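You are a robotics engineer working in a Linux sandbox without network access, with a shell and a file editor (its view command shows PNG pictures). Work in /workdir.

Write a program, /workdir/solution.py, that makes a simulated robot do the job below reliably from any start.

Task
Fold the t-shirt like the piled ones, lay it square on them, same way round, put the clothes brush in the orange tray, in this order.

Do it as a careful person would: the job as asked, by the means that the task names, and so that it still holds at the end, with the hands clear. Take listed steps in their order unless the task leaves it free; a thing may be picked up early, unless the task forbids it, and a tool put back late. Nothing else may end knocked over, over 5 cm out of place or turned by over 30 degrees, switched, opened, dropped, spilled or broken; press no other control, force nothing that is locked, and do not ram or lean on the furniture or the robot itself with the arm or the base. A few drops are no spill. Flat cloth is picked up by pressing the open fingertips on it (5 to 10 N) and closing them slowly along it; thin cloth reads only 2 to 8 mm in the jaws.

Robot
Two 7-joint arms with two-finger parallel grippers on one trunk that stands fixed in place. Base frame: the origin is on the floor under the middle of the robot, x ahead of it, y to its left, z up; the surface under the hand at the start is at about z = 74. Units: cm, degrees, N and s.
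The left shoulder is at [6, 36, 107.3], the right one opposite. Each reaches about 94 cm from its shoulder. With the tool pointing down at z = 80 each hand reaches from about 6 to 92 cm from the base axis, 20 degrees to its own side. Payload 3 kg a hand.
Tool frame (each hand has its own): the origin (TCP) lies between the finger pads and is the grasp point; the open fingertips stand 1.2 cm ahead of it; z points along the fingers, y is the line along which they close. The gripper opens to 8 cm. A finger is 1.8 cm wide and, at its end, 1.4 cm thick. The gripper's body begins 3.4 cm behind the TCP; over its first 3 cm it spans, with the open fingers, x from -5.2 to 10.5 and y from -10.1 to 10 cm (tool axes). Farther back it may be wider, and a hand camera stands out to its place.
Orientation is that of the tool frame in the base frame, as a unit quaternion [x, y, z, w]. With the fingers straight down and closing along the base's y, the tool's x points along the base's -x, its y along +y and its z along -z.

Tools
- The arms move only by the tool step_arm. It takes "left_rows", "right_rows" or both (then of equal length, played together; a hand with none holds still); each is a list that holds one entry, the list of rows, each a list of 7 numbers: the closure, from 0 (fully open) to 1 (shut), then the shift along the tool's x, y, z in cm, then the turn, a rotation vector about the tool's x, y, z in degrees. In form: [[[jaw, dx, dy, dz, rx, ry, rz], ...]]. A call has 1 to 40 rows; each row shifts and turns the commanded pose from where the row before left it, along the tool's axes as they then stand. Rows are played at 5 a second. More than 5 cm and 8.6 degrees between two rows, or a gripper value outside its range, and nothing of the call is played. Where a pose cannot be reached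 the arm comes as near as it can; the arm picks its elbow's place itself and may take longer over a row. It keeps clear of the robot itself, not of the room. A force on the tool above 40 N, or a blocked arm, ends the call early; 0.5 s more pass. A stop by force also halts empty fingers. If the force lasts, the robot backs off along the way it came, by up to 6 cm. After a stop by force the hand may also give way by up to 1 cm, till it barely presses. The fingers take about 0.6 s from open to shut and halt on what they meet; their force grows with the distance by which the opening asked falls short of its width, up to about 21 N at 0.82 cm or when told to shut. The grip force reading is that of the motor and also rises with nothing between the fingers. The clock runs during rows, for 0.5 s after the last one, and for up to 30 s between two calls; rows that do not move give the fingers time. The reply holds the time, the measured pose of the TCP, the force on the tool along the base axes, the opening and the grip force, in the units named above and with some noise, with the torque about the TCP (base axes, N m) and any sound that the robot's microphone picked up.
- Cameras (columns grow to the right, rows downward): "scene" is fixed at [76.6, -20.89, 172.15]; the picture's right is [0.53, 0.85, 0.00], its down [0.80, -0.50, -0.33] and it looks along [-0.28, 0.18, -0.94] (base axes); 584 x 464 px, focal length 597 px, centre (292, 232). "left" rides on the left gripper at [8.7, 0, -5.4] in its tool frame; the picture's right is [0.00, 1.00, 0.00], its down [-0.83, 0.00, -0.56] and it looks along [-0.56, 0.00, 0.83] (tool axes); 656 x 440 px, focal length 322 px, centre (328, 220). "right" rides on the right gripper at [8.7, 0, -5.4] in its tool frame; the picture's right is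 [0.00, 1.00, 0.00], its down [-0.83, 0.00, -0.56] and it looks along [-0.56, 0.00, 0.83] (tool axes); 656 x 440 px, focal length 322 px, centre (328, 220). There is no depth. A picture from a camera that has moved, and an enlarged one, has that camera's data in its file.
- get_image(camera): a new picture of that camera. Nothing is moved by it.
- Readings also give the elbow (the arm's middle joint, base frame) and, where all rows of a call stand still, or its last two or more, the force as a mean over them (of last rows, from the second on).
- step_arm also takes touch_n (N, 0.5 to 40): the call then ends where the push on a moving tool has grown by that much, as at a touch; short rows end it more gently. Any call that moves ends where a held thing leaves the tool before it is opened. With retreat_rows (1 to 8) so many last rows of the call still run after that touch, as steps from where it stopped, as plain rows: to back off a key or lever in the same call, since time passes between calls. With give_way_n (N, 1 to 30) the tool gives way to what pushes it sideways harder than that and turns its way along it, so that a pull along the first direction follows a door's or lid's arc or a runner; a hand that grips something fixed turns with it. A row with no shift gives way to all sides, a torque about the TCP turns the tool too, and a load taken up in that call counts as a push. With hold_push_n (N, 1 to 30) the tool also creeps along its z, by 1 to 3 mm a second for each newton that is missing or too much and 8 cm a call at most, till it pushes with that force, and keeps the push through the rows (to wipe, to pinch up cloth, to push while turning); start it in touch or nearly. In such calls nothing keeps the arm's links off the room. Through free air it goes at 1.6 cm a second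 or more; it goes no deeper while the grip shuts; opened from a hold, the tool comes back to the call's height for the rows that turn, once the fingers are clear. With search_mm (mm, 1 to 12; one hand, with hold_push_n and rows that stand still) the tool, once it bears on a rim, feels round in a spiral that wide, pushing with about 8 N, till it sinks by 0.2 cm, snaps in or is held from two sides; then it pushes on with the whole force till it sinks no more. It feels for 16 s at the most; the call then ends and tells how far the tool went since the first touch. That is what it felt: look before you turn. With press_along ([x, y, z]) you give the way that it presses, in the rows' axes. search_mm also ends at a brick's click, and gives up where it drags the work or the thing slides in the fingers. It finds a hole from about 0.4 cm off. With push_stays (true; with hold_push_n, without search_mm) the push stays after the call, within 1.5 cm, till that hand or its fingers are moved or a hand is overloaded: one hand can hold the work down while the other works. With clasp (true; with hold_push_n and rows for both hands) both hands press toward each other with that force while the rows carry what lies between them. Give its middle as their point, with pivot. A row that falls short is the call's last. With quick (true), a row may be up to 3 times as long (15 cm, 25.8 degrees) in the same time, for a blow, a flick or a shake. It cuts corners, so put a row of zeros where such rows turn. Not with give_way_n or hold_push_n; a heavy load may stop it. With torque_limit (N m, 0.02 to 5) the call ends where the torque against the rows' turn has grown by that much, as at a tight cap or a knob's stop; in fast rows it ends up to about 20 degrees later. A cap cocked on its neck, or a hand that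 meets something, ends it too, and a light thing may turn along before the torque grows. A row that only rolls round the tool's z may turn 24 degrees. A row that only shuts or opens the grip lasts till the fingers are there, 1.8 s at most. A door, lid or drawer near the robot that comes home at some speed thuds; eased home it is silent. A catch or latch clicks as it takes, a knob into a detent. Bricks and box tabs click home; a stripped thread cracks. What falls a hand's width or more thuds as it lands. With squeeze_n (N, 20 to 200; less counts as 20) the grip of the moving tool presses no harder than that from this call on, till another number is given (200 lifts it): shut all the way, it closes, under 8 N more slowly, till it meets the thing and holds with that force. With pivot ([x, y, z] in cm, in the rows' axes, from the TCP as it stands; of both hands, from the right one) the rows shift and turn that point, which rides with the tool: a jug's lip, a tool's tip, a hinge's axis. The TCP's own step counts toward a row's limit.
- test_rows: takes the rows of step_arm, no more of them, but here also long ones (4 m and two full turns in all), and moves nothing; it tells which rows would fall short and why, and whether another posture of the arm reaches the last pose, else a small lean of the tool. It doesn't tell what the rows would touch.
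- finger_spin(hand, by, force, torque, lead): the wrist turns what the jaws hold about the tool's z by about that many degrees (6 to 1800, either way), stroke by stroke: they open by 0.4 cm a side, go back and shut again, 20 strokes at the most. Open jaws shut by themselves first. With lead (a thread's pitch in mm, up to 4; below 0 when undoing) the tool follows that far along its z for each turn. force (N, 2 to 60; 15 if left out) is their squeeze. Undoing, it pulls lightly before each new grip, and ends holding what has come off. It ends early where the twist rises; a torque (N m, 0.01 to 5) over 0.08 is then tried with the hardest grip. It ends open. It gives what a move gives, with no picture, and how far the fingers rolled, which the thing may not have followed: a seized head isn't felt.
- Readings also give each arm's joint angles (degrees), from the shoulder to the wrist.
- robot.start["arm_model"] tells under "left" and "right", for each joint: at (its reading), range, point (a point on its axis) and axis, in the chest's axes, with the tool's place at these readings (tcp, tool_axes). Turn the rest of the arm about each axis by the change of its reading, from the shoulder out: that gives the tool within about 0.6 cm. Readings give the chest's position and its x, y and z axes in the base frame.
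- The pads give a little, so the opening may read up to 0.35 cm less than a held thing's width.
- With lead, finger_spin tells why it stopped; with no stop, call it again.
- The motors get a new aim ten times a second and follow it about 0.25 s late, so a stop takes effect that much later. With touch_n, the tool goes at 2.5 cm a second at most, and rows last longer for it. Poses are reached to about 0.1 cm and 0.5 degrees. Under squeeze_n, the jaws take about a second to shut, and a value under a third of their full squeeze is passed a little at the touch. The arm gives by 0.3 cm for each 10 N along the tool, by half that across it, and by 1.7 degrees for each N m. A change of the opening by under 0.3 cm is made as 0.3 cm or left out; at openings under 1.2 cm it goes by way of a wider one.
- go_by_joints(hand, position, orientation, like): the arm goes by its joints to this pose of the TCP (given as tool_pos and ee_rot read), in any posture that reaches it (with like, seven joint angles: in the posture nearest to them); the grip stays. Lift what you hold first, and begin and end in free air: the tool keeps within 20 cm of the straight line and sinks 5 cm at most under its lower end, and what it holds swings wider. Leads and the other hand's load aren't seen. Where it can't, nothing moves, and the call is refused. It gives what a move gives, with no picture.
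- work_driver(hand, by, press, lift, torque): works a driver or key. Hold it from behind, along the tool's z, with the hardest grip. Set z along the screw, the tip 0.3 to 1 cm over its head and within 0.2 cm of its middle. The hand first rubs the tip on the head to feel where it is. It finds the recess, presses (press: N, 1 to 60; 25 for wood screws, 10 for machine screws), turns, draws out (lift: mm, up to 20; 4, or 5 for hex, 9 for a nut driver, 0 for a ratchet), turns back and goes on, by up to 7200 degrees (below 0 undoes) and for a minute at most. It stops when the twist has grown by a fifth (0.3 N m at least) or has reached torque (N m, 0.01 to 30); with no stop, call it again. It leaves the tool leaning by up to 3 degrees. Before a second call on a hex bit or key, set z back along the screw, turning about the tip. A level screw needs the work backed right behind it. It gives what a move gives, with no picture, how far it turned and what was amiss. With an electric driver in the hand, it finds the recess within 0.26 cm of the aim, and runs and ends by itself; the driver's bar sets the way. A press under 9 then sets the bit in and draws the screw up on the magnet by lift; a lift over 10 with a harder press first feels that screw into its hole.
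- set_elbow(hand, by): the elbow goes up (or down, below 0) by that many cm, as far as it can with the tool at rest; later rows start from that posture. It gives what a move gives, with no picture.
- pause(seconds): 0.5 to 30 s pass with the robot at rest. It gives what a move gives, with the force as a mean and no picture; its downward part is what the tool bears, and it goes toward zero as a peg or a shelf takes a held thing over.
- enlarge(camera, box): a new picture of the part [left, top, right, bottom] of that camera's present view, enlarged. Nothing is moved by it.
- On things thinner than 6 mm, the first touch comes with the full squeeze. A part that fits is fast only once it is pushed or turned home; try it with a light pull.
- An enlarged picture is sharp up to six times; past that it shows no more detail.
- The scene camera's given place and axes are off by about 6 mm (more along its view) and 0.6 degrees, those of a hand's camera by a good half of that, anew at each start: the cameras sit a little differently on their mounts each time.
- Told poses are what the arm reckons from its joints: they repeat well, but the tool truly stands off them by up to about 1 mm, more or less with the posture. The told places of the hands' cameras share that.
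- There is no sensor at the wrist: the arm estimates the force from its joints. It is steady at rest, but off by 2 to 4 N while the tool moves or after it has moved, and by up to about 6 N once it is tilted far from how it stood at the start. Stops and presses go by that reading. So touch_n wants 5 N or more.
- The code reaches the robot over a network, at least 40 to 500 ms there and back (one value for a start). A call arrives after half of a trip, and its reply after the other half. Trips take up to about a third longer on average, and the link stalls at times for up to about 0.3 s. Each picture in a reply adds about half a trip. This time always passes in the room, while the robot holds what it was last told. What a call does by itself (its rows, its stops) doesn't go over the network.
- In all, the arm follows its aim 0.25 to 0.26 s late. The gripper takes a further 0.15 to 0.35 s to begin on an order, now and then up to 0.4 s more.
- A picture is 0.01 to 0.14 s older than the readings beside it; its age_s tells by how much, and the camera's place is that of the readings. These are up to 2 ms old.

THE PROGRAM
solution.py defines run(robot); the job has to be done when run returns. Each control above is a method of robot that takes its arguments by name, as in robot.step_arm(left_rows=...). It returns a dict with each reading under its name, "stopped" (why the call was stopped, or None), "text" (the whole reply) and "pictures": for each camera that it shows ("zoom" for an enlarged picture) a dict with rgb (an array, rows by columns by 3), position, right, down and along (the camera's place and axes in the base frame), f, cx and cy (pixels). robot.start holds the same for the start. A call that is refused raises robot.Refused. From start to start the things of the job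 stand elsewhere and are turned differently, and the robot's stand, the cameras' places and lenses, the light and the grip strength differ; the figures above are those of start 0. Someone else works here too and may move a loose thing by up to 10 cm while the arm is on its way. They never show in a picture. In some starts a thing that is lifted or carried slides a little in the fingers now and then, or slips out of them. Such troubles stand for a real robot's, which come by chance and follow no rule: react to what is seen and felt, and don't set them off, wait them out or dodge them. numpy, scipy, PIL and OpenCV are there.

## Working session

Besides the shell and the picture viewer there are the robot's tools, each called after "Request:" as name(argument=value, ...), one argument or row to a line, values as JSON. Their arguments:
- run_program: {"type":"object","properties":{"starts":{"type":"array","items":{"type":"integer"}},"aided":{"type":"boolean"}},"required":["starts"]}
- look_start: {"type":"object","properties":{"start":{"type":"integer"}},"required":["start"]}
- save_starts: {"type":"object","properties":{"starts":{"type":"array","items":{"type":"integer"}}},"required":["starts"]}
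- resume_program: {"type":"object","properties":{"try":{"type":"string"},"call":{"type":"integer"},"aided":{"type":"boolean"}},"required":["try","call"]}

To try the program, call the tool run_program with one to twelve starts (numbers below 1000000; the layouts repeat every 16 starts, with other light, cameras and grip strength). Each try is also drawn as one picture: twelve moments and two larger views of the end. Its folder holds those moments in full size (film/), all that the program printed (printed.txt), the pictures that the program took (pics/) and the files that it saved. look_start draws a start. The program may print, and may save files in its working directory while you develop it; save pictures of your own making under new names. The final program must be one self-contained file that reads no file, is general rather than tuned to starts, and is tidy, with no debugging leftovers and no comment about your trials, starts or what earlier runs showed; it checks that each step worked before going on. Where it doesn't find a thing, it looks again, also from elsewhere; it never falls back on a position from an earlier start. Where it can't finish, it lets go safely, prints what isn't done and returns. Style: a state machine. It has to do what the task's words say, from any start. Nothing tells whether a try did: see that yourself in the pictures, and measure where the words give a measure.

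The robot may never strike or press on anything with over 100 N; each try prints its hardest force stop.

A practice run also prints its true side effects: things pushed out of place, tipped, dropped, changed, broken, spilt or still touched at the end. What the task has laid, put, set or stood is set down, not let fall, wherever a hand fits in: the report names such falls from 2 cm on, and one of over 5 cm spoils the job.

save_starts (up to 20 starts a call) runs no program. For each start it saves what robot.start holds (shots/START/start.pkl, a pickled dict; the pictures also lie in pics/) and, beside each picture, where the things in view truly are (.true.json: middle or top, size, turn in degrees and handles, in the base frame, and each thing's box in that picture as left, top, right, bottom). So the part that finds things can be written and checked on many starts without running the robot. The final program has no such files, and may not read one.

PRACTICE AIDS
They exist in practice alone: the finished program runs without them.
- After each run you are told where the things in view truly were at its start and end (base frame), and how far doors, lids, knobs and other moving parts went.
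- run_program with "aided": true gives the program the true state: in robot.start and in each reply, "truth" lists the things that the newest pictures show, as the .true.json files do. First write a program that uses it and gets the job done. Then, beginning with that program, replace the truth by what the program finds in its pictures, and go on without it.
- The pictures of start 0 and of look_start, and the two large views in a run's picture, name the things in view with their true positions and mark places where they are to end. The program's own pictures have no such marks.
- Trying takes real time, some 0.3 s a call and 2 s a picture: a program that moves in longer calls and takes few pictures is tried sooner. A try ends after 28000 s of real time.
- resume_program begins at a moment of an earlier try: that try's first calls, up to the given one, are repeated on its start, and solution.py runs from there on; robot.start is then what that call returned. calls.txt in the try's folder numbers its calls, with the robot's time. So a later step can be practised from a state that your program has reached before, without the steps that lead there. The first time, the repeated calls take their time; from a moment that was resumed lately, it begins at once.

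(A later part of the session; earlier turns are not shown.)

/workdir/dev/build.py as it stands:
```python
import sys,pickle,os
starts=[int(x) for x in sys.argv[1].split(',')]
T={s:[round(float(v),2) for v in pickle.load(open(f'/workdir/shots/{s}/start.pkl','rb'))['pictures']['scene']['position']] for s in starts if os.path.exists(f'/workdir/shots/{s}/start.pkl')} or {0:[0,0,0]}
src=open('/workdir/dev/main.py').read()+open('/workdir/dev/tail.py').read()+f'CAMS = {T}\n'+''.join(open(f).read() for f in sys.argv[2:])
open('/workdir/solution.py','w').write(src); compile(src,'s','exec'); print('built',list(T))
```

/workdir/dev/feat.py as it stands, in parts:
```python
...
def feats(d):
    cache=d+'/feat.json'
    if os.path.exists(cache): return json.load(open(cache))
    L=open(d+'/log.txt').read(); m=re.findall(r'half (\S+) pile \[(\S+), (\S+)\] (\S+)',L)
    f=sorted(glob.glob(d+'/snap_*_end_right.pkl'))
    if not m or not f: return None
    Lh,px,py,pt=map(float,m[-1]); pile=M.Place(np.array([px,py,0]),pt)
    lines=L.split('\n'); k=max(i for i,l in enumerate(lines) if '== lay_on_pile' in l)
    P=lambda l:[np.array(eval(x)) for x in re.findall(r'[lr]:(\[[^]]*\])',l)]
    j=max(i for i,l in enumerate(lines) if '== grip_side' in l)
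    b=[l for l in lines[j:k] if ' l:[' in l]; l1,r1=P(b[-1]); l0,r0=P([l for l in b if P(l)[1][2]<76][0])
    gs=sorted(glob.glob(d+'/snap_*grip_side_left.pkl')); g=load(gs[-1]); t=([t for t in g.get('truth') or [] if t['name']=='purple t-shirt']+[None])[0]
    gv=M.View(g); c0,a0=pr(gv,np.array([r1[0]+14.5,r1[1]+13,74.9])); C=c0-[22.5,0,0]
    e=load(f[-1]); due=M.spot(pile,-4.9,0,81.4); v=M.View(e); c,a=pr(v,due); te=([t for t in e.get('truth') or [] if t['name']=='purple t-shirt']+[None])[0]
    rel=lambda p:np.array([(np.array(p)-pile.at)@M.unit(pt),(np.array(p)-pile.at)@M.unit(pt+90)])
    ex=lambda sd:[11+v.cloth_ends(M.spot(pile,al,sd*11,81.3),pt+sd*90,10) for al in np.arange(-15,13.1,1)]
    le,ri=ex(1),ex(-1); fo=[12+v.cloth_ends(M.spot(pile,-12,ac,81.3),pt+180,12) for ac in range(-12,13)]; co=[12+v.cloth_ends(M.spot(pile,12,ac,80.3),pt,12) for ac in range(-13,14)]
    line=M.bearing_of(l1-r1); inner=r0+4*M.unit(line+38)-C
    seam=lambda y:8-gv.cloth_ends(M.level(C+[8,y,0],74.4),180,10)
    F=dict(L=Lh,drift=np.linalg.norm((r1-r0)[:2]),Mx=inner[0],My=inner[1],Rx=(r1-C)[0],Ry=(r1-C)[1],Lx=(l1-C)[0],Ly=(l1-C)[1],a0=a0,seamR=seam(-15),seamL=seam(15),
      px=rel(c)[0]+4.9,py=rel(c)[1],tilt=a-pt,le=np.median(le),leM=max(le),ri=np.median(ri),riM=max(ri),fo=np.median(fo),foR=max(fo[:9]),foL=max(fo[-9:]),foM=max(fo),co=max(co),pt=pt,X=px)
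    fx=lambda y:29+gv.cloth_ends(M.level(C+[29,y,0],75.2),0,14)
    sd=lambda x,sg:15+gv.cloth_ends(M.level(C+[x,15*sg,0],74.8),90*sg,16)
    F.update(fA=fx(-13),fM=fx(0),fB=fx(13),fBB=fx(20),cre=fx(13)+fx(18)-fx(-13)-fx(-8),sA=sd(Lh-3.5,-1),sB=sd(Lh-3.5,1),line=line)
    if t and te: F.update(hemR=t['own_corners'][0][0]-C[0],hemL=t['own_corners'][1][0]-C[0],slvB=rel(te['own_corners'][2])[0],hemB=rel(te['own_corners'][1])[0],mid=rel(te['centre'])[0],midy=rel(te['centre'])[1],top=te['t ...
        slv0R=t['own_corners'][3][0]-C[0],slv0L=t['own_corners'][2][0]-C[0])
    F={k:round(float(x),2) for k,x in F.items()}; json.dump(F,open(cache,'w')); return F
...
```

View /workdir/tmp/a.png

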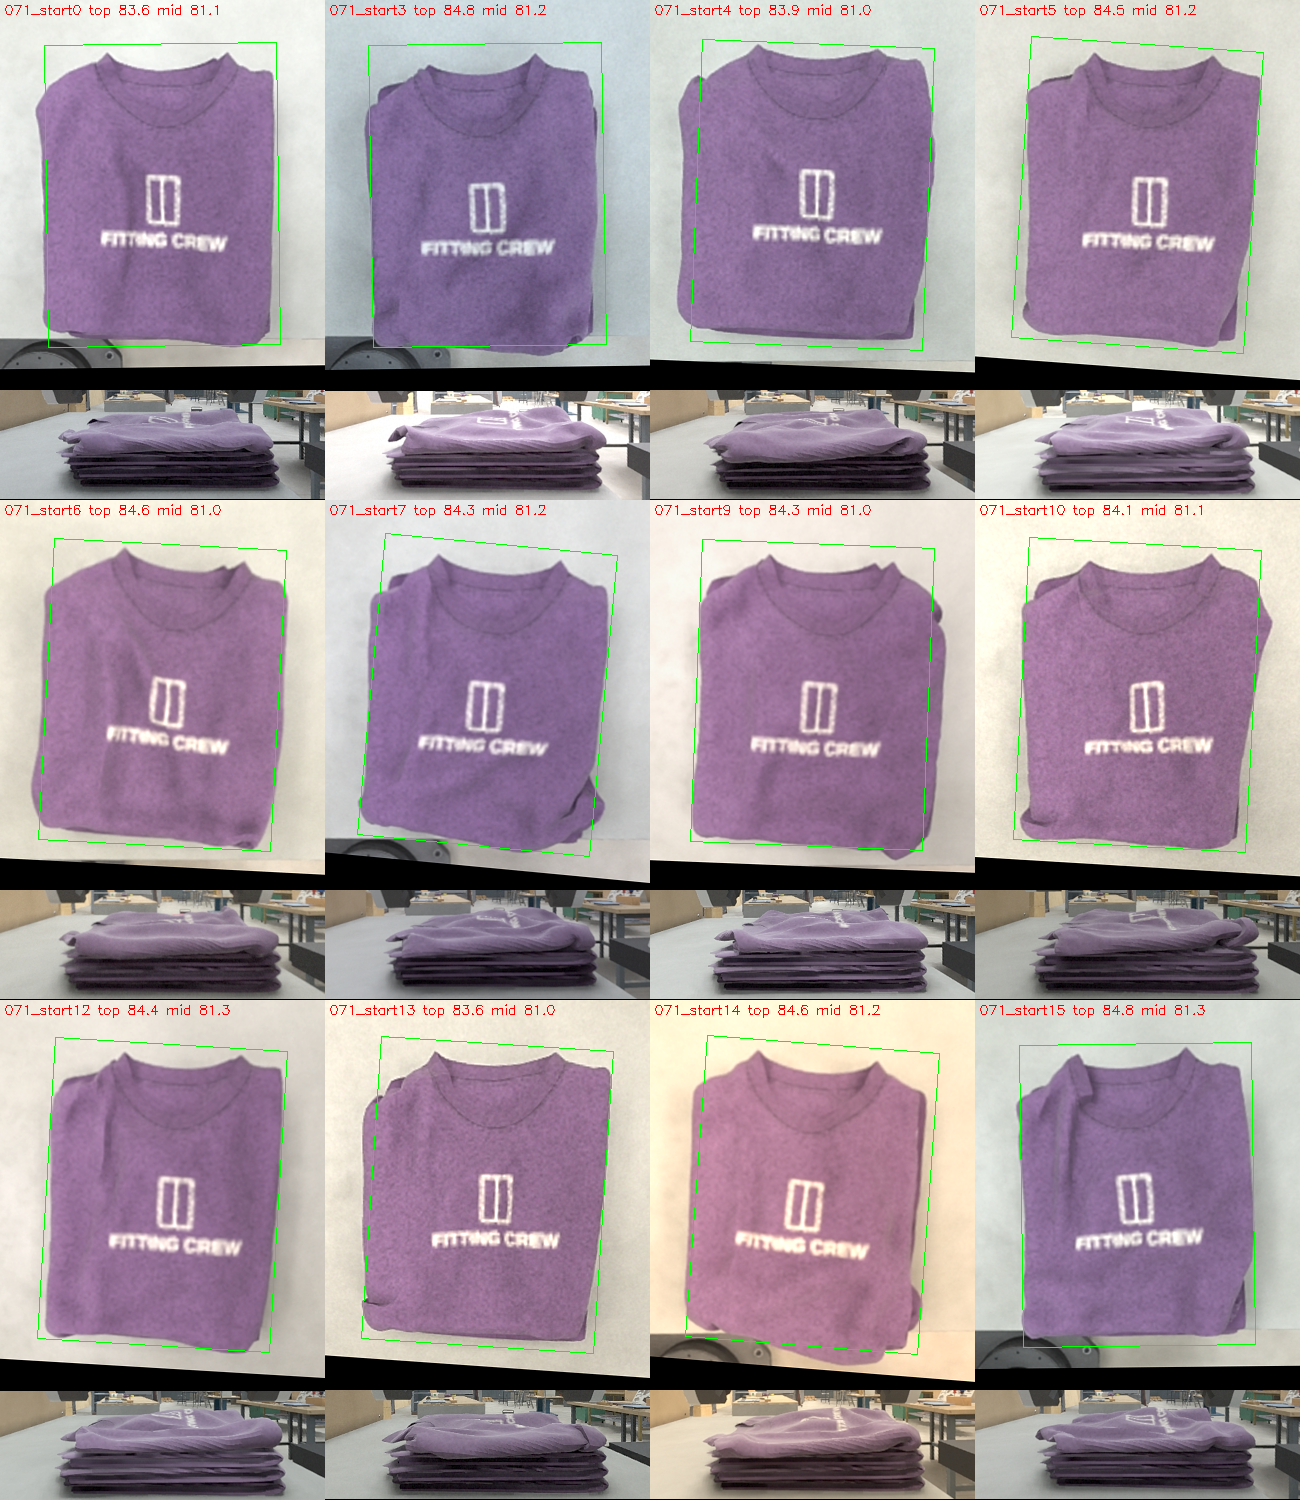

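```bash
cd /workdir/dev; cp main.py main_v9.py; cat > v.py <<'E'
STOP_AT = "return_pile"
SIDE_FOLD, SKEW, SEAM_GRIP = 12.2, 1.5, (4.4, 8.0)
SWEEP = [(2.6, 23, 48.2, -30, 35, 0), (2.6, 15, 42.2, -1, 57, -8), (2.6, 12, 36.2, 0, 52, -4), (2.6, 2.1, 25.7, 0, 50, 10),
         (2.1, 8.8, 20.6, 0, 45, 20), (1.2, 16.5, 12.5, -1, 40, 30), (0.4, 23.1, 6, -2.5, 40, 40), (0.1, 25.2, 3.5, -2.5, 40, 40)]
E
sed -i 's/np.array(\[r1\[0\]+14.5,r1\[1\]+13,74.9\])/np.array([r1[0]+14.5,r1[1]+12.6,74.9])/' feat.py; cd ..; python3 dev/build.py 0,1,2,3,4,5,6,7,8,9,10,11,12,13,14,15 dev/v.py; for s in 7 10 12 14; do grep "==" runs/071_start$s/log.txt | awk '{print $3}' | uniq -c | awk '{printf "%s×%s ",$2,$1}'; echo; done
```

```text
built [0, 1, 2, 3, 4, 5, 6, 7, 8, 9, 10, 11, 12, 13, 14, 15]
survey×1 clear_brush×2 clear_tray×2 grip_shoulders×1 fold_in_half×1 meet_hem×1 check_half_fold×1 fetch_pile×4 grip_side×1 lay_on_pile×1 pat_flat×1 check_fold×1 return_pile×4 return_tray×2 stow_brush×1 check_brush×1 
survey×1 clear_brush×2 clear_tray×2 grip_shoulders×1 fold_in_half×1 meet_hem×1 check_half_fold×1 fetch_pile×3 grip_side×1 lay_on_pile×1 pat_flat×1 check_fold×1 return_pile×3 return_tray×3 stow_brush×1 check_brush×1 
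survey×1 clear_brush×2 clear_tray×2 grip_shoulders×1 fold_in_half×1 meet_hem×1 check_half_fold×1 fetch_pile×3 grip_side×1 lay_on_pile×1 pat_flat×1 check_fold×1 return_pile×3 return_tray×2 stow_brush×1 check_brush×1 stow_brush×1 check_brush×1 stow_brush×1 check_brush×1 stow_brush×1 check_brush×1 stow_brush×1 check_brush×1 stow_brush×1 check_brush×1 
survey×1 clear_brush×2 clear_tray×2 grip_shoulders×1 fold_in_half×1 meet_hem×1 check_half_fold×1 fetch_pile×3 grip_side×1 lay_on_pile×1 pat_flat×1 check_fold×1 return_pile×3 return_tray×2 stow_brush×1 check_brush×1 return_tray×3 stow_brush×1 check_brush×1 
```

Request:
run_program(
  starts=[0,1,2,3,4,6,7,8,9,11,14,15],
  aided=true,
)

```text
start 0: the program ran to its end; ended at 217 s after 112 calls; force stops 0; side effects: crew pile was pushed out of place; picture: runs/072_start0/film.png
truly, at the start (base frame, cm): purple t-shirt middle [63.6, -33.6, 75.1], its own corners (two of the hem, then the upper outer ends) [[61.9, -19.8, 77.4], [93.6, -29.3, 74.2], [54.4, -3.1, 74.1], [64.2, -67.0, 74.1]], the middle of its top edge [42.0, -39.3, 74.2], 53% lying open; clothes brush middle [58.6, 3.2, 75.8], turned 172.0 degrees; crew tray top [77.0, 10.0, 74.4], turned -90.0 degrees; orange tray middle [77.0, 10.0, 75.7], turned -90.0 degrees
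truly, at the end (base frame, cm): purple t-shirt middle [54.6, -35.6, 81.1], its own corners (two of the hem, then the upper outer ends) [[68.5, -31.4, 80.0], [67.0, -36.3, 80.0], [59.1, -35.9, 80.0], [61.9, -38.1, 80.9]], the middle of its top edge [72.6, -34.2, 80.0], 28% lying open; clothes brush middle [81.3, 28.9, 75.8], turned 90.0 degrees; crew tray top [79.7, 10.0, 74.4], turned -91.0 degrees; folded purple t-shirt middle [55.8, -34.7, 78.9], turned -90.0 degrees; folded purple t-shirt middle [54.8, -35.2, 76.9], turned -89.0 degrees; folded purple t-shirt middle [54.3, -35.8, 75.0], turned -92.0 degrees
hems [5.9 4.6]
edge 5.3
shear 0.9
check 1.1 [ 1.7 -0.2]
Not done: dev stop

start 1: the program ran to its end; ended at 234 s after 112 calls; force stops 0; side effects: crew tray was pushed out of place; crew pile was pushed out of place; picture: runs/072_start1/film.png
truly, at the start (base frame, cm): purple t-shirt middle [48.0, -17.5, 75.1], its own corners (two of the hem, then the upper outer ends) [[46.2, -3.7, 77.4], [77.9, -13.1, 74.2], [38.7, 12.9, 74.1], [48.8, -50.9, 74.1]], the middle of its top edge [26.4, -23.4, 74.2], 53% lying open; clothes brush middle [41.1, 28.7, 75.8], turned 164.0 degrees; crew tray top [62.0, 25.0, 74.4], turned -90.0 degrees; orange tray middle [62.0, 25.0, 75.7], turned -90.0 degrees
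truly, at the end (base frame, cm): purple t-shirt middle [46.6, -36.4, 81.1], its own corners (two of the hem, then the upper outer ends) [[58.4, -35.6, 80.3], [55.9, -35.7, 80.0], [51.8, -37.5, 80.0], [54.3, -41.0, 81.5]], the middle of its top edge [66.3, -34.0, 80.0], 30% lying open; clothes brush middle [71.0, 44.4, 75.8], turned 90.0 degrees; crew tray top [72.7, 25.0, 74.4], turned -90.0 degrees; folded purple t-shirt middle [50.6, -35.0, 78.9], turned -94.0 degrees; folded purple t-shirt middle [50.8, -34.4, 76.9], turned -92.0 degrees; folded purple t-shirt middle [50.2, -35.0, 75.0], turned -95.0 degrees; orange tray middle [72.7, 25.0, 75.7], turned -90.0 degrees
hems [4.3 5.1]
edge 3.9
shear -2.4
check 2.5 [-0.   1.2]
Not done: dev stop

start 2: the program ran to its end; ended at 220 s after 112 calls; force stops 0; side effects: crew pile was pushed out of place; picture: runs/072_start2/film.png
truly, at the start (base frame, cm): purple t-shirt middle [61.8, -19.4, 75.1], its own corners (two of the hem, then the upper outer ends) [[60.0, -5.6, 77.4], [91.7, -15.1, 74.2], [52.6, 11.1, 74.1], [62.4, -52.8, 74.1]], the middle of its top edge [40.2, -25.2, 74.2], 53% lying open; clothes brush middle [63.0, 28.0, 75.8], turned -25.0 degrees; crew tray top [77.0, 25.0, 74.4], turned -90.0 degrees
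truly, at the end (base frame, cm): purple t-shirt middle [51.8, -35.5, 81.1], its own corners (two of the hem, then the upper outer ends) [[65.4, -32.7, 80.0], [63.3, -36.6, 80.0], [56.9, -36.2, 80.0], [58.1, -40.0, 81.7]], the middle of its top edge [69.8, -33.5, 80.0], 28% lying open; clothes brush middle [80.4, 44.3, 75.8], turned -90.0 degrees; crew tray top [79.6, 25.0, 74.4], turned -90.0 degrees; folded purple t-shirt middle [53.4, -35.0, 78.9], turned -93.0 degrees; folded purple t-shirt middle [53.5, -34.5, 76.9], turned -92.0 degrees; folded purple t-shirt middle [52.9, -35.1, 75.0], turned -95.0 degrees
hems [3.4 3. ]
edge 4.6
shear -1.1
check 0.6 [1.4 0.8]
Not done: dev stop

start 3: the program ran to its end; ended at 236 s after 122 calls; force stops 1, the hardest at 40 N; side effects: crew pile was pushed out of place; picture: runs/072_start3/film.png
truly, at the start (base frame, cm): purple t-shirt middle [63.1, -28.2, 75.1], its own corners (two of the hem, then the upper outer ends) [[61.2, -14.4, 77.4], [93.0, -23.7, 74.2], [53.7, 2.2, 74.1], [64.0, -61.6, 74.1]], the middle of its top edge [41.5, -34.2, 74.2], 53% lying open; clothes brush middle [47.3, 12.5, 75.8], turned -86.0 degrees; crew tray top [77.0, 15.0, 74.4], turned -90.0 degrees; orange tray middle [77.0, 15.0, 75.7], turned -90.0 degrees
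truly, at the end (base frame, cm): purple t-shirt middle [51.4, -35.7, 81.1], its own corners (two of the hem, then the upper outer ends) [[63.3, -29.6, 80.3], [62.6, -35.0, 80.0], [56.5, -34.5, 80.0], [58.2, -39.7, 81.7]], the middle of its top edge [70.1, -34.0, 80.0], 28% lying open; clothes brush middle [81.1, 34.0, 75.8], turned -90.0 degrees; crew tray top [79.2, 14.9, 74.4], turned -90.0 degrees; folded purple t-shirt middle [54.2, -34.1, 78.9], turned -90.0 degrees; folded purple t-shirt middle [53.7, -34.4, 76.9], turned -90.0 degrees; folded purple t-shirt middle [53.2, -35.0, 75.0], turned -92.0 degrees
hems [8.4 7.2]
edge 5.6
shear 0.7
check 0.8 [ 1.  -0.3]
Not done: dev stop

start 4: the program ran to its end; ended at 242 s after 112 calls; force stops 0; side effects: crew pile was pushed out of place; picture: runs/072_start4/film.png
truly, at the start (base frame, cm): purple t-shirt middle [55.3, -23.1, 75.1], its own corners (two of the hem, then the upper outer ends) [[53.7, -9.2, 77.4], [85.3, -19.0, 74.2], [46.4, 7.5, 74.1], [55.7, -56.5, 74.1]], the middle of its top edge [33.6, -28.7, 74.2], 53% lying open; clothes brush middle [48.0, 19.1, 75.8], turned 22.0 degrees; crew tray top [72.0, 20.0, 74.4], turned -90.0 degrees; orange tray middle [72.0, 20.0, 75.7], turned -90.0 degrees
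truly, at the end (base frame, cm): purple t-shirt middle [52.2, -35.1, 81.0], its own corners (two of the hem, then the upper outer ends) [[67.8, -27.6, 80.4], [64.5, -36.4, 80.0], [56.4, -33.1, 80.0], [60.5, -34.0, 81.5]], the middle of its top edge [69.9, -36.5, 80.0], 29% lying open; clothes brush middle [76.0, 38.7, 75.8], turned 90.0 degrees; crew tray top [74.5, 20.0, 74.4], turned -90.0 degrees; folded purple t-shirt middle [53.5, -35.1, 78.9], turned -93.0 degrees; folded purple t-shirt middle [53.7, -34.5, 76.9], turned -92.0 degrees; folded purple t-shirt middle [53.1, -35.1, 75.0], turned -94.0 degrees
hems [7.2 4.5]
edge 5.8
shear 1.6
check 1.3 [ 0.8 -0.7]
Not done: dev stop

start 6: the program ran to its end; ended at 218 s after 112 calls; force stops 0; side effects: crew pile was pushed out of place; picture: runs/072_start6/film.png
truly, at the start (base frame, cm): purple t-shirt middle [56.8, -29.4, 75.1], its own corners (two of the hem, then the upper outer ends) [[55.0, -15.6, 77.4], [86.7, -25.1, 74.2], [47.6, 1.1, 74.1], [57.4, -62.8, 74.1]], the middle of its top edge [35.2, -35.2, 74.2], 53% lying open; clothes brush middle [46.6, 9.2, 75.8], turned -176.0 degrees; crew tray top [72.0, 15.0, 74.4], turned -90.0 degrees; orange tray middle [72.0, 15.0, 75.7], turned -90.0 degrees
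truly, at the end (base frame, cm): purple t-shirt middle [50.8, -36.3, 81.3], its own corners (two of the hem, then the upper outer ends) [[60.8, -31.2, 80.5], [60.9, -35.6, 80.2], [54.9, -35.5, 80.0], [57.6, -39.2, 81.4]], the middle of its top edge [69.7, -35.6, 80.0], 27% lying open; clothes brush middle [76.2, 33.7, 75.8], turned -90.0 degrees; crew tray top [74.9, 15.0, 74.4], turned -90.0 degrees; folded purple t-shirt middle [53.1, -34.8, 78.9], turned -92.0 degrees; folded purple t-shirt middle [53.3, -34.5, 76.9], turned -91.0 degrees; folded purple t-shirt middle [52.8, -35.1, 75.0], turned -93.0 degrees
hems [7.8 7.5]
edge 5.2
shear -0.5
check 0.1 [ 1.4 -1.2]
Not done: dev stop

start 7: the program ran to its end; ended at 239 s after 121 calls; force stops 0; side effects: crew pile was pushed out of place; picture: runs/072_start7/film.png
truly, at the start (base frame, cm): purple t-shirt middle [61.8, -24.4, 75.1], its own corners (two of the hem, then the upper outer ends) [[60.1, -10.6, 77.4], [91.7, -20.1, 74.2], [52.6, 6.1, 74.1], [62.4, -57.8, 74.1]], the middle of its top edge [40.2, -30.2, 74.2], 53% lying open; clothes brush middle [60.7, 17.6, 75.8], turned -176.0 degrees; crew tray top [77.0, 20.0, 74.4], turned -90.0 degrees; orange tray middle [77.0, 20.0, 75.7], turned -90.0 degrees
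truly, at the end (base frame, cm): purple t-shirt middle [52.5, -34.5, 81.1], its own corners (two of the hem, then the upper outer ends) [[67.7, -30.2, 80.0], [64.0, -35.9, 80.0], [55.8, -36.4, 80.0], [59.2, -39.7, 81.8]], the middle of its top edge [70.7, -34.1, 80.0], 28% lying open; clothes brush middle [81.0, 39.3, 75.8], turned -90.0 degrees; crew tray top [79.5, 20.0, 74.4], turned -90.0 degrees; folded purple t-shirt middle [54.7, -33.9, 78.9], turned -93.0 degrees; folded purple t-shirt middle [54.5, -34.5, 76.9], turned -92.0 degrees; folded purple t-shirt middle [54.0, -35.1, 75.0], turned -95.0 degrees
hems [6.  5.2]
edge 4.9
shear 0.3
check 0.6 [0.8 0.5]
Not done: dev stop

start 8: the program ran to its end; ended at 208 s after 112 calls; force stops 0; side effects: crew pile was pushed out of place; picture: runs/072_start8/film.png
truly, at the start (base frame, cm): purple t-shirt middle [55.5, -27.8, 75.1], its own corners (two of the hem, then the upper outer ends) [[53.8, -14.0, 77.4], [85.5, -23.6, 74.2], [46.4, 2.7, 74.1], [56.0, -61.2, 74.1]], the middle of its top edge [33.9, -33.5, 74.2], 53% lying open; clothes brush middle [41.2, 13.8, 75.8], turned -49.0 degrees; crew tray top [72.0, 15.0, 74.4], turned -90.0 degrees; orange tray middle [72.0, 15.0, 75.7], turned -90.0 degrees
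truly, at the end (base frame, cm): purple t-shirt middle [49.7, -35.6, 81.2], its own corners (two of the hem, then the upper outer ends) [[61.5, -31.9, 80.0], [55.6, -35.7, 81.3], [55.2, -35.2, 80.0], [55.9, -39.1, 82.2]], the middle of its top edge [69.4, -34.1, 80.0], 28% lying open; clothes brush middle [75.5, 33.1, 75.8], turned -90.0 degrees; crew tray top [74.8, 15.0, 74.4], turned -90.0 degrees; folded purple t-shirt middle [53.1, -34.3, 78.9], turned -89.0 degrees; folded purple t-shirt middle [52.7, -34.4, 76.9], turned -89.0 degrees; folded purple t-shirt middle [52.2, -35.1, 75.0], turned -91.0 degrees
hems [7.8 8.1]
edge 4.5
shear -1.5
check 0.2 [ 1.2 -0.6]
Not done: dev stop

start 9: the program ran to its end; ended at 252 s after 112 calls; force stops 0; side effects: crew pile was pushed out of place; picture: runs/072_start9/film.png
truly, at the start (base frame, cm): purple t-shirt middle [56.8, -19.4, 75.1], its own corners (two of the hem, then the upper outer ends) [[55.0, -5.6, 77.4], [86.7, -15.1, 74.2], [47.6, 11.1, 74.1], [57.4, -52.8, 74.1]], the middle of its top edge [35.2, -25.2, 74.2], 53% lying open; clothes brush middle [55.2, 24.8, 75.8], turned 75.0 degrees; crew tray top [72.0, 25.0, 74.4], turned -90.0 degrees; orange tray middle [72.0, 25.0, 75.7], turned -90.0 degrees
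truly, at the end (base frame, cm): purple t-shirt middle [51.0, -36.0, 81.2], its own corners (two of the hem, then the upper outer ends) [[63.3, -32.6, 80.2], [60.9, -35.0, 80.0], [57.5, -36.7, 80.0], [57.9, -39.0, 81.8]], the middle of its top edge [69.8, -35.2, 80.0], 27% lying open; clothes brush middle [76.0, 44.4, 75.8], turned 90.0 degrees; crew tray top [74.6, 25.0, 74.4], turned -90.0 degrees; folded purple t-shirt middle [53.1, -35.0, 78.9], turned -93.0 degrees; folded purple t-shirt middle [53.3, -34.5, 76.9], turned -92.0 degrees; folded purple t-shirt middle [52.7, -35.0, 75.0], turned -94.0 degrees; orange tray middle [74.6, 25.0, 75.7], turned -90.0 degrees
hems [7.  5.3]
edge 5.2
shear -0.5
check -0.1 [ 1.5 -0.6]
Not done: dev stop

start 11: the program ran to its end; ended at 240 s after 130 calls; force stops 0; side effects: crew tray was pushed out of place; crew pile was pushed out of place; picture: runs/072_start11/film.png
truly, at the start (base frame, cm): purple t-shirt middle [46.8, -24.4, 75.1], its own corners (two of the hem, then the upper outer ends) [[45.0, -10.6, 77.4], [76.7, -20.1, 74.2], [37.6, 6.1, 74.1], [47.4, -57.8, 74.1]], the middle of its top edge [25.2, -30.2, 74.2], 53% lying open; clothes brush middle [38.0, 24.7, 75.8], turned 9.0 degrees; crew tray top [62.0, 20.0, 74.4], turned -90.0 degrees; orange tray middle [62.0, 20.0, 75.7], turned -90.0 degrees
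truly, at the end (base frame, cm): purple t-shirt middle [48.6, -35.5, 81.3], its own corners (two of the hem, then the upper outer ends) [[59.8, -35.0, 80.4], [59.8, -34.9, 80.1], [54.3, -37.6, 80.0], [55.3, -40.0, 82.7]], the middle of its top edge [67.4, -35.0, 80.0], 26% lying open; crew tray top [72.7, 19.9, 74.4], turned -90.0 degrees; folded purple t-shirt middle [51.2, -34.9, 78.9], turned -94.0 degrees; folded purple t-shirt middle [51.3, -34.4, 76.9], turned -93.0 degrees; folded purple t-shirt middle [50.7, -34.9, 75.0], turned -95.0 degrees; orange tray middle [72.7, 19.9, 75.7], turned -90.0 degrees
hems [5.7 5.7]
edge 5.5
shear 1.0
check -0.4 [ 0.9 -0.2]
Not done: dev stop

start 14: the program ran to its end; ended at 208 s after 112 calls; force stops 0; side effects: crew pile was pushed out of place; picture: runs/072_start14/film.png
truly, at the start (base frame, cm): purple t-shirt middle [61.8, -24.4, 75.1], its own corners (two of the hem, then the upper outer ends) [[60.0, -10.6, 77.4], [91.7, -20.1, 74.2], [52.6, 6.1, 74.1], [62.4, -57.8, 74.1]], the middle of its top edge [40.2, -30.2, 74.2], 53% lying open; clothes brush middle [47.9, 17.1, 75.8], turned -75.0 degrees; crew tray top [77.0, 20.0, 74.4], turned -90.0 degrees; orange tray middle [77.0, 20.0, 75.7], turned -90.0 degrees
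truly, at the end (base frame, cm): purple t-shirt middle [50.8, -35.7, 81.2], its own corners (two of the hem, then the upper outer ends) [[63.9, -34.6, 80.2], [60.0, -36.1, 80.0], [54.6, -34.7, 80.0], [59.6, -40.5, 81.8]], the middle of its top edge [69.5, -38.0, 80.0], 28% lying open; clothes brush middle [80.8, 39.8, 75.8], turned -90.0 degrees; crew tray top [79.3, 20.1, 74.4], turned -90.0 degrees; folded purple t-shirt middle [54.8, -35.1, 78.9], turned -99.0 degrees; folded purple t-shirt middle [55.0, -34.8, 76.9], turned -98.0 degrees; folded purple t-shirt middle [54.4, -35.3, 75.0], turned -101.0 degrees
hems [7.7 7.7]
edge 5.3
shear 0.6
check 1.3 [-0.4 -0.3]
Not done: dev stop

start 15: the program ran to its end; ended at 245 s after 112 calls; force stops 0; side effects: crew pile was pushed out of place; picture: runs/072_start15/film.png
truly, at the start (base frame, cm): purple t-shirt middle [62.5, -27.8, 75.1], its own corners (two of the hem, then the upper outer ends) [[60.8, -14.0, 77.4], [92.5, -23.6, 74.2], [53.4, 2.7, 74.3], [63.0, -61.2, 74.1]], the middle of its top edge [40.9, -33.5, 74.2], 53% lying open; clothes brush middle [56.6, 5.9, 75.8], turned -3.0 degrees; crew tray top [77.0, 15.0, 74.4], turned -90.0 degrees; orange tray middle [77.0, 15.0, 75.7], turned -90.0 degrees
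truly, at the end (base frame, cm): purple t-shirt middle [51.9, -34.2, 81.3], its own corners (two of the hem, then the upper outer ends) [[64.1, -31.0, 80.0], [62.6, -32.6, 80.1], [56.4, -35.2, 80.0], [60.9, -36.8, 80.9]], the middle of its top edge [70.9, -32.7, 80.0], 28% lying open; clothes brush middle [80.9, 34.1, 75.8], turned -90.0 degrees; crew tray top [80.0, 15.0, 74.4], turned -90.0 degrees; folded purple t-shirt middle [54.0, -33.9, 78.9], turned -89.0 degrees; folded purple t-shirt middle [53.4, -34.4, 76.9], turned -88.0 degrees; folded purple t-shirt middle [52.8, -35.1, 75.0], turned -91.0 degrees
hems [6.8 6.9]
edge 5.6
shear 1.0
check 0.8 [1.6 0.8]
Not done: dev stop
```

```bash
cd /workdir/dev; python3 feat.py 072 L,edge,rot,hemR,hemL,px,py,tilt,fo,foR,foL,co,neck,slvB,hemB,mid,ri,riM,le,leM,top; grep -h -B1 "40 N" /workdir/runs/072_*/log.txt | sed 's/ j=\[[^]]*\]//g' | grep " l:" | cut -c1-170; python3 endview.py 072 4 end
```

```text
              L  edge   rot  hemR  hemL    px    py  tilt    fo   foR   foL    co  neck  slvB  hemB   mid    ri   riM    le   leM   top
072_0      35.5   5.3   0.7   5.1   6.0   1.6  -0.3   2.1  17.8  18.0  17.8  18.8  17.0   3.5  11.4  -1.0  14.0  14.8  13.9  15.5  84.8
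072_1      36.6   3.9  -1.8   5.9   4.9  -0.1   1.2   2.6  19.4  20.2  19.4  17.2  15.2   0.9   4.9  -4.3  15.7  16.9  13.5  14.0  84.0
072_2      36.1   4.6  -0.5   7.2   6.7   1.3   0.9   3.7  17.4  17.4  17.8  18.2  16.2   3.5   9.9  -1.6  14.5  14.9  13.4  14.1  84.1
072_3      36.6   5.6   0.3   4.9   6.3   0.9  -0.4  -3.1  18.3  19.0  18.5  17.1  16.2   2.6   8.7  -2.5  14.0  15.1  13.3  13.8  84.5
072_4      36.0   5.8   0.9   4.3   7.0   0.8  -0.6  -0.9  17.6  17.6  17.6  18.1  16.2   2.5  10.8  -1.6  15.1  15.7  14.8  15.7  84.6
072_6      36.3   5.2  -0.4   5.5   5.8   1.4  -1.2   1.5  17.5  17.7  18.4  18.4  16.1   1.3   7.3  -2.8  14.3  14.4  12.9  13.6  84.8
072_7      36.0   4.9   0.7   4.5   5.1   0.8   0.5   0.3  17.9  18.5  17.8  17.4  16.0   1.2   9.4  -2.2  13.8  14.9  13.6  14.2  83.9
072_8      36.7   4.5  -0.8   6.1   7.7   1.2  -0.6   1.4  18.2  18.7  18.4  18.2  15.9   1.7   2.1  -3.8  14.2  14.6  13.5  14.2  84.5
072_9      35.6   5.2  -0.5   5.3   5.4   1.5  -0.6   0.5  17.7  18.4  17.7  18.8  16.5   4.3   7.6  -2.3  13.5  13.8  13.6  14.3  84.0
072_11     36.2   5.5   0.6   7.0   5.8   0.8  -0.1   3.9  17.7  17.7  18.3  18.5  15.9   3.0   8.3  -2.9  13.3  13.7  13.4  13.7  84.6
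072_14     36.4   5.3   0.5   6.9   5.8  -0.3  -0.4  -0.8  19.0  19.9  19.1  16.8  15.3   0.1   5.7  -3.5  13.5  13.6  13.5  14.4  84.2
072_15     36.5   5.6   0.6   5.9   5.4   1.6   0.8  -0.6  17.8  19.3  18.3  18.2  16.6   2.1   8.3  -2.4  12.9  13.4  14.0  15.0  84.6
mean       36.2   5.1   0.0   5.7   6.0   1.0  -0.1   0.9  18.0  18.5  18.3  18.0  16.1   2.2   7.9  -2.6  14.1  14.7  13.6  14.4  84.4
sd          0.4   0.5   0.8   0.9   0.8   0.6   0.7   2.0   0.6   0.9   0.5   0.6   0.5   1.2   2.5   0.9   0.7   1.0   0.4   0.7   0.3
(632) 90 step 167.9 l:[71.1,-2.6,75.6] F=3.5 w=2.16 r:[43.5,-3.4,75.5] F=2.0 w=2.83
```

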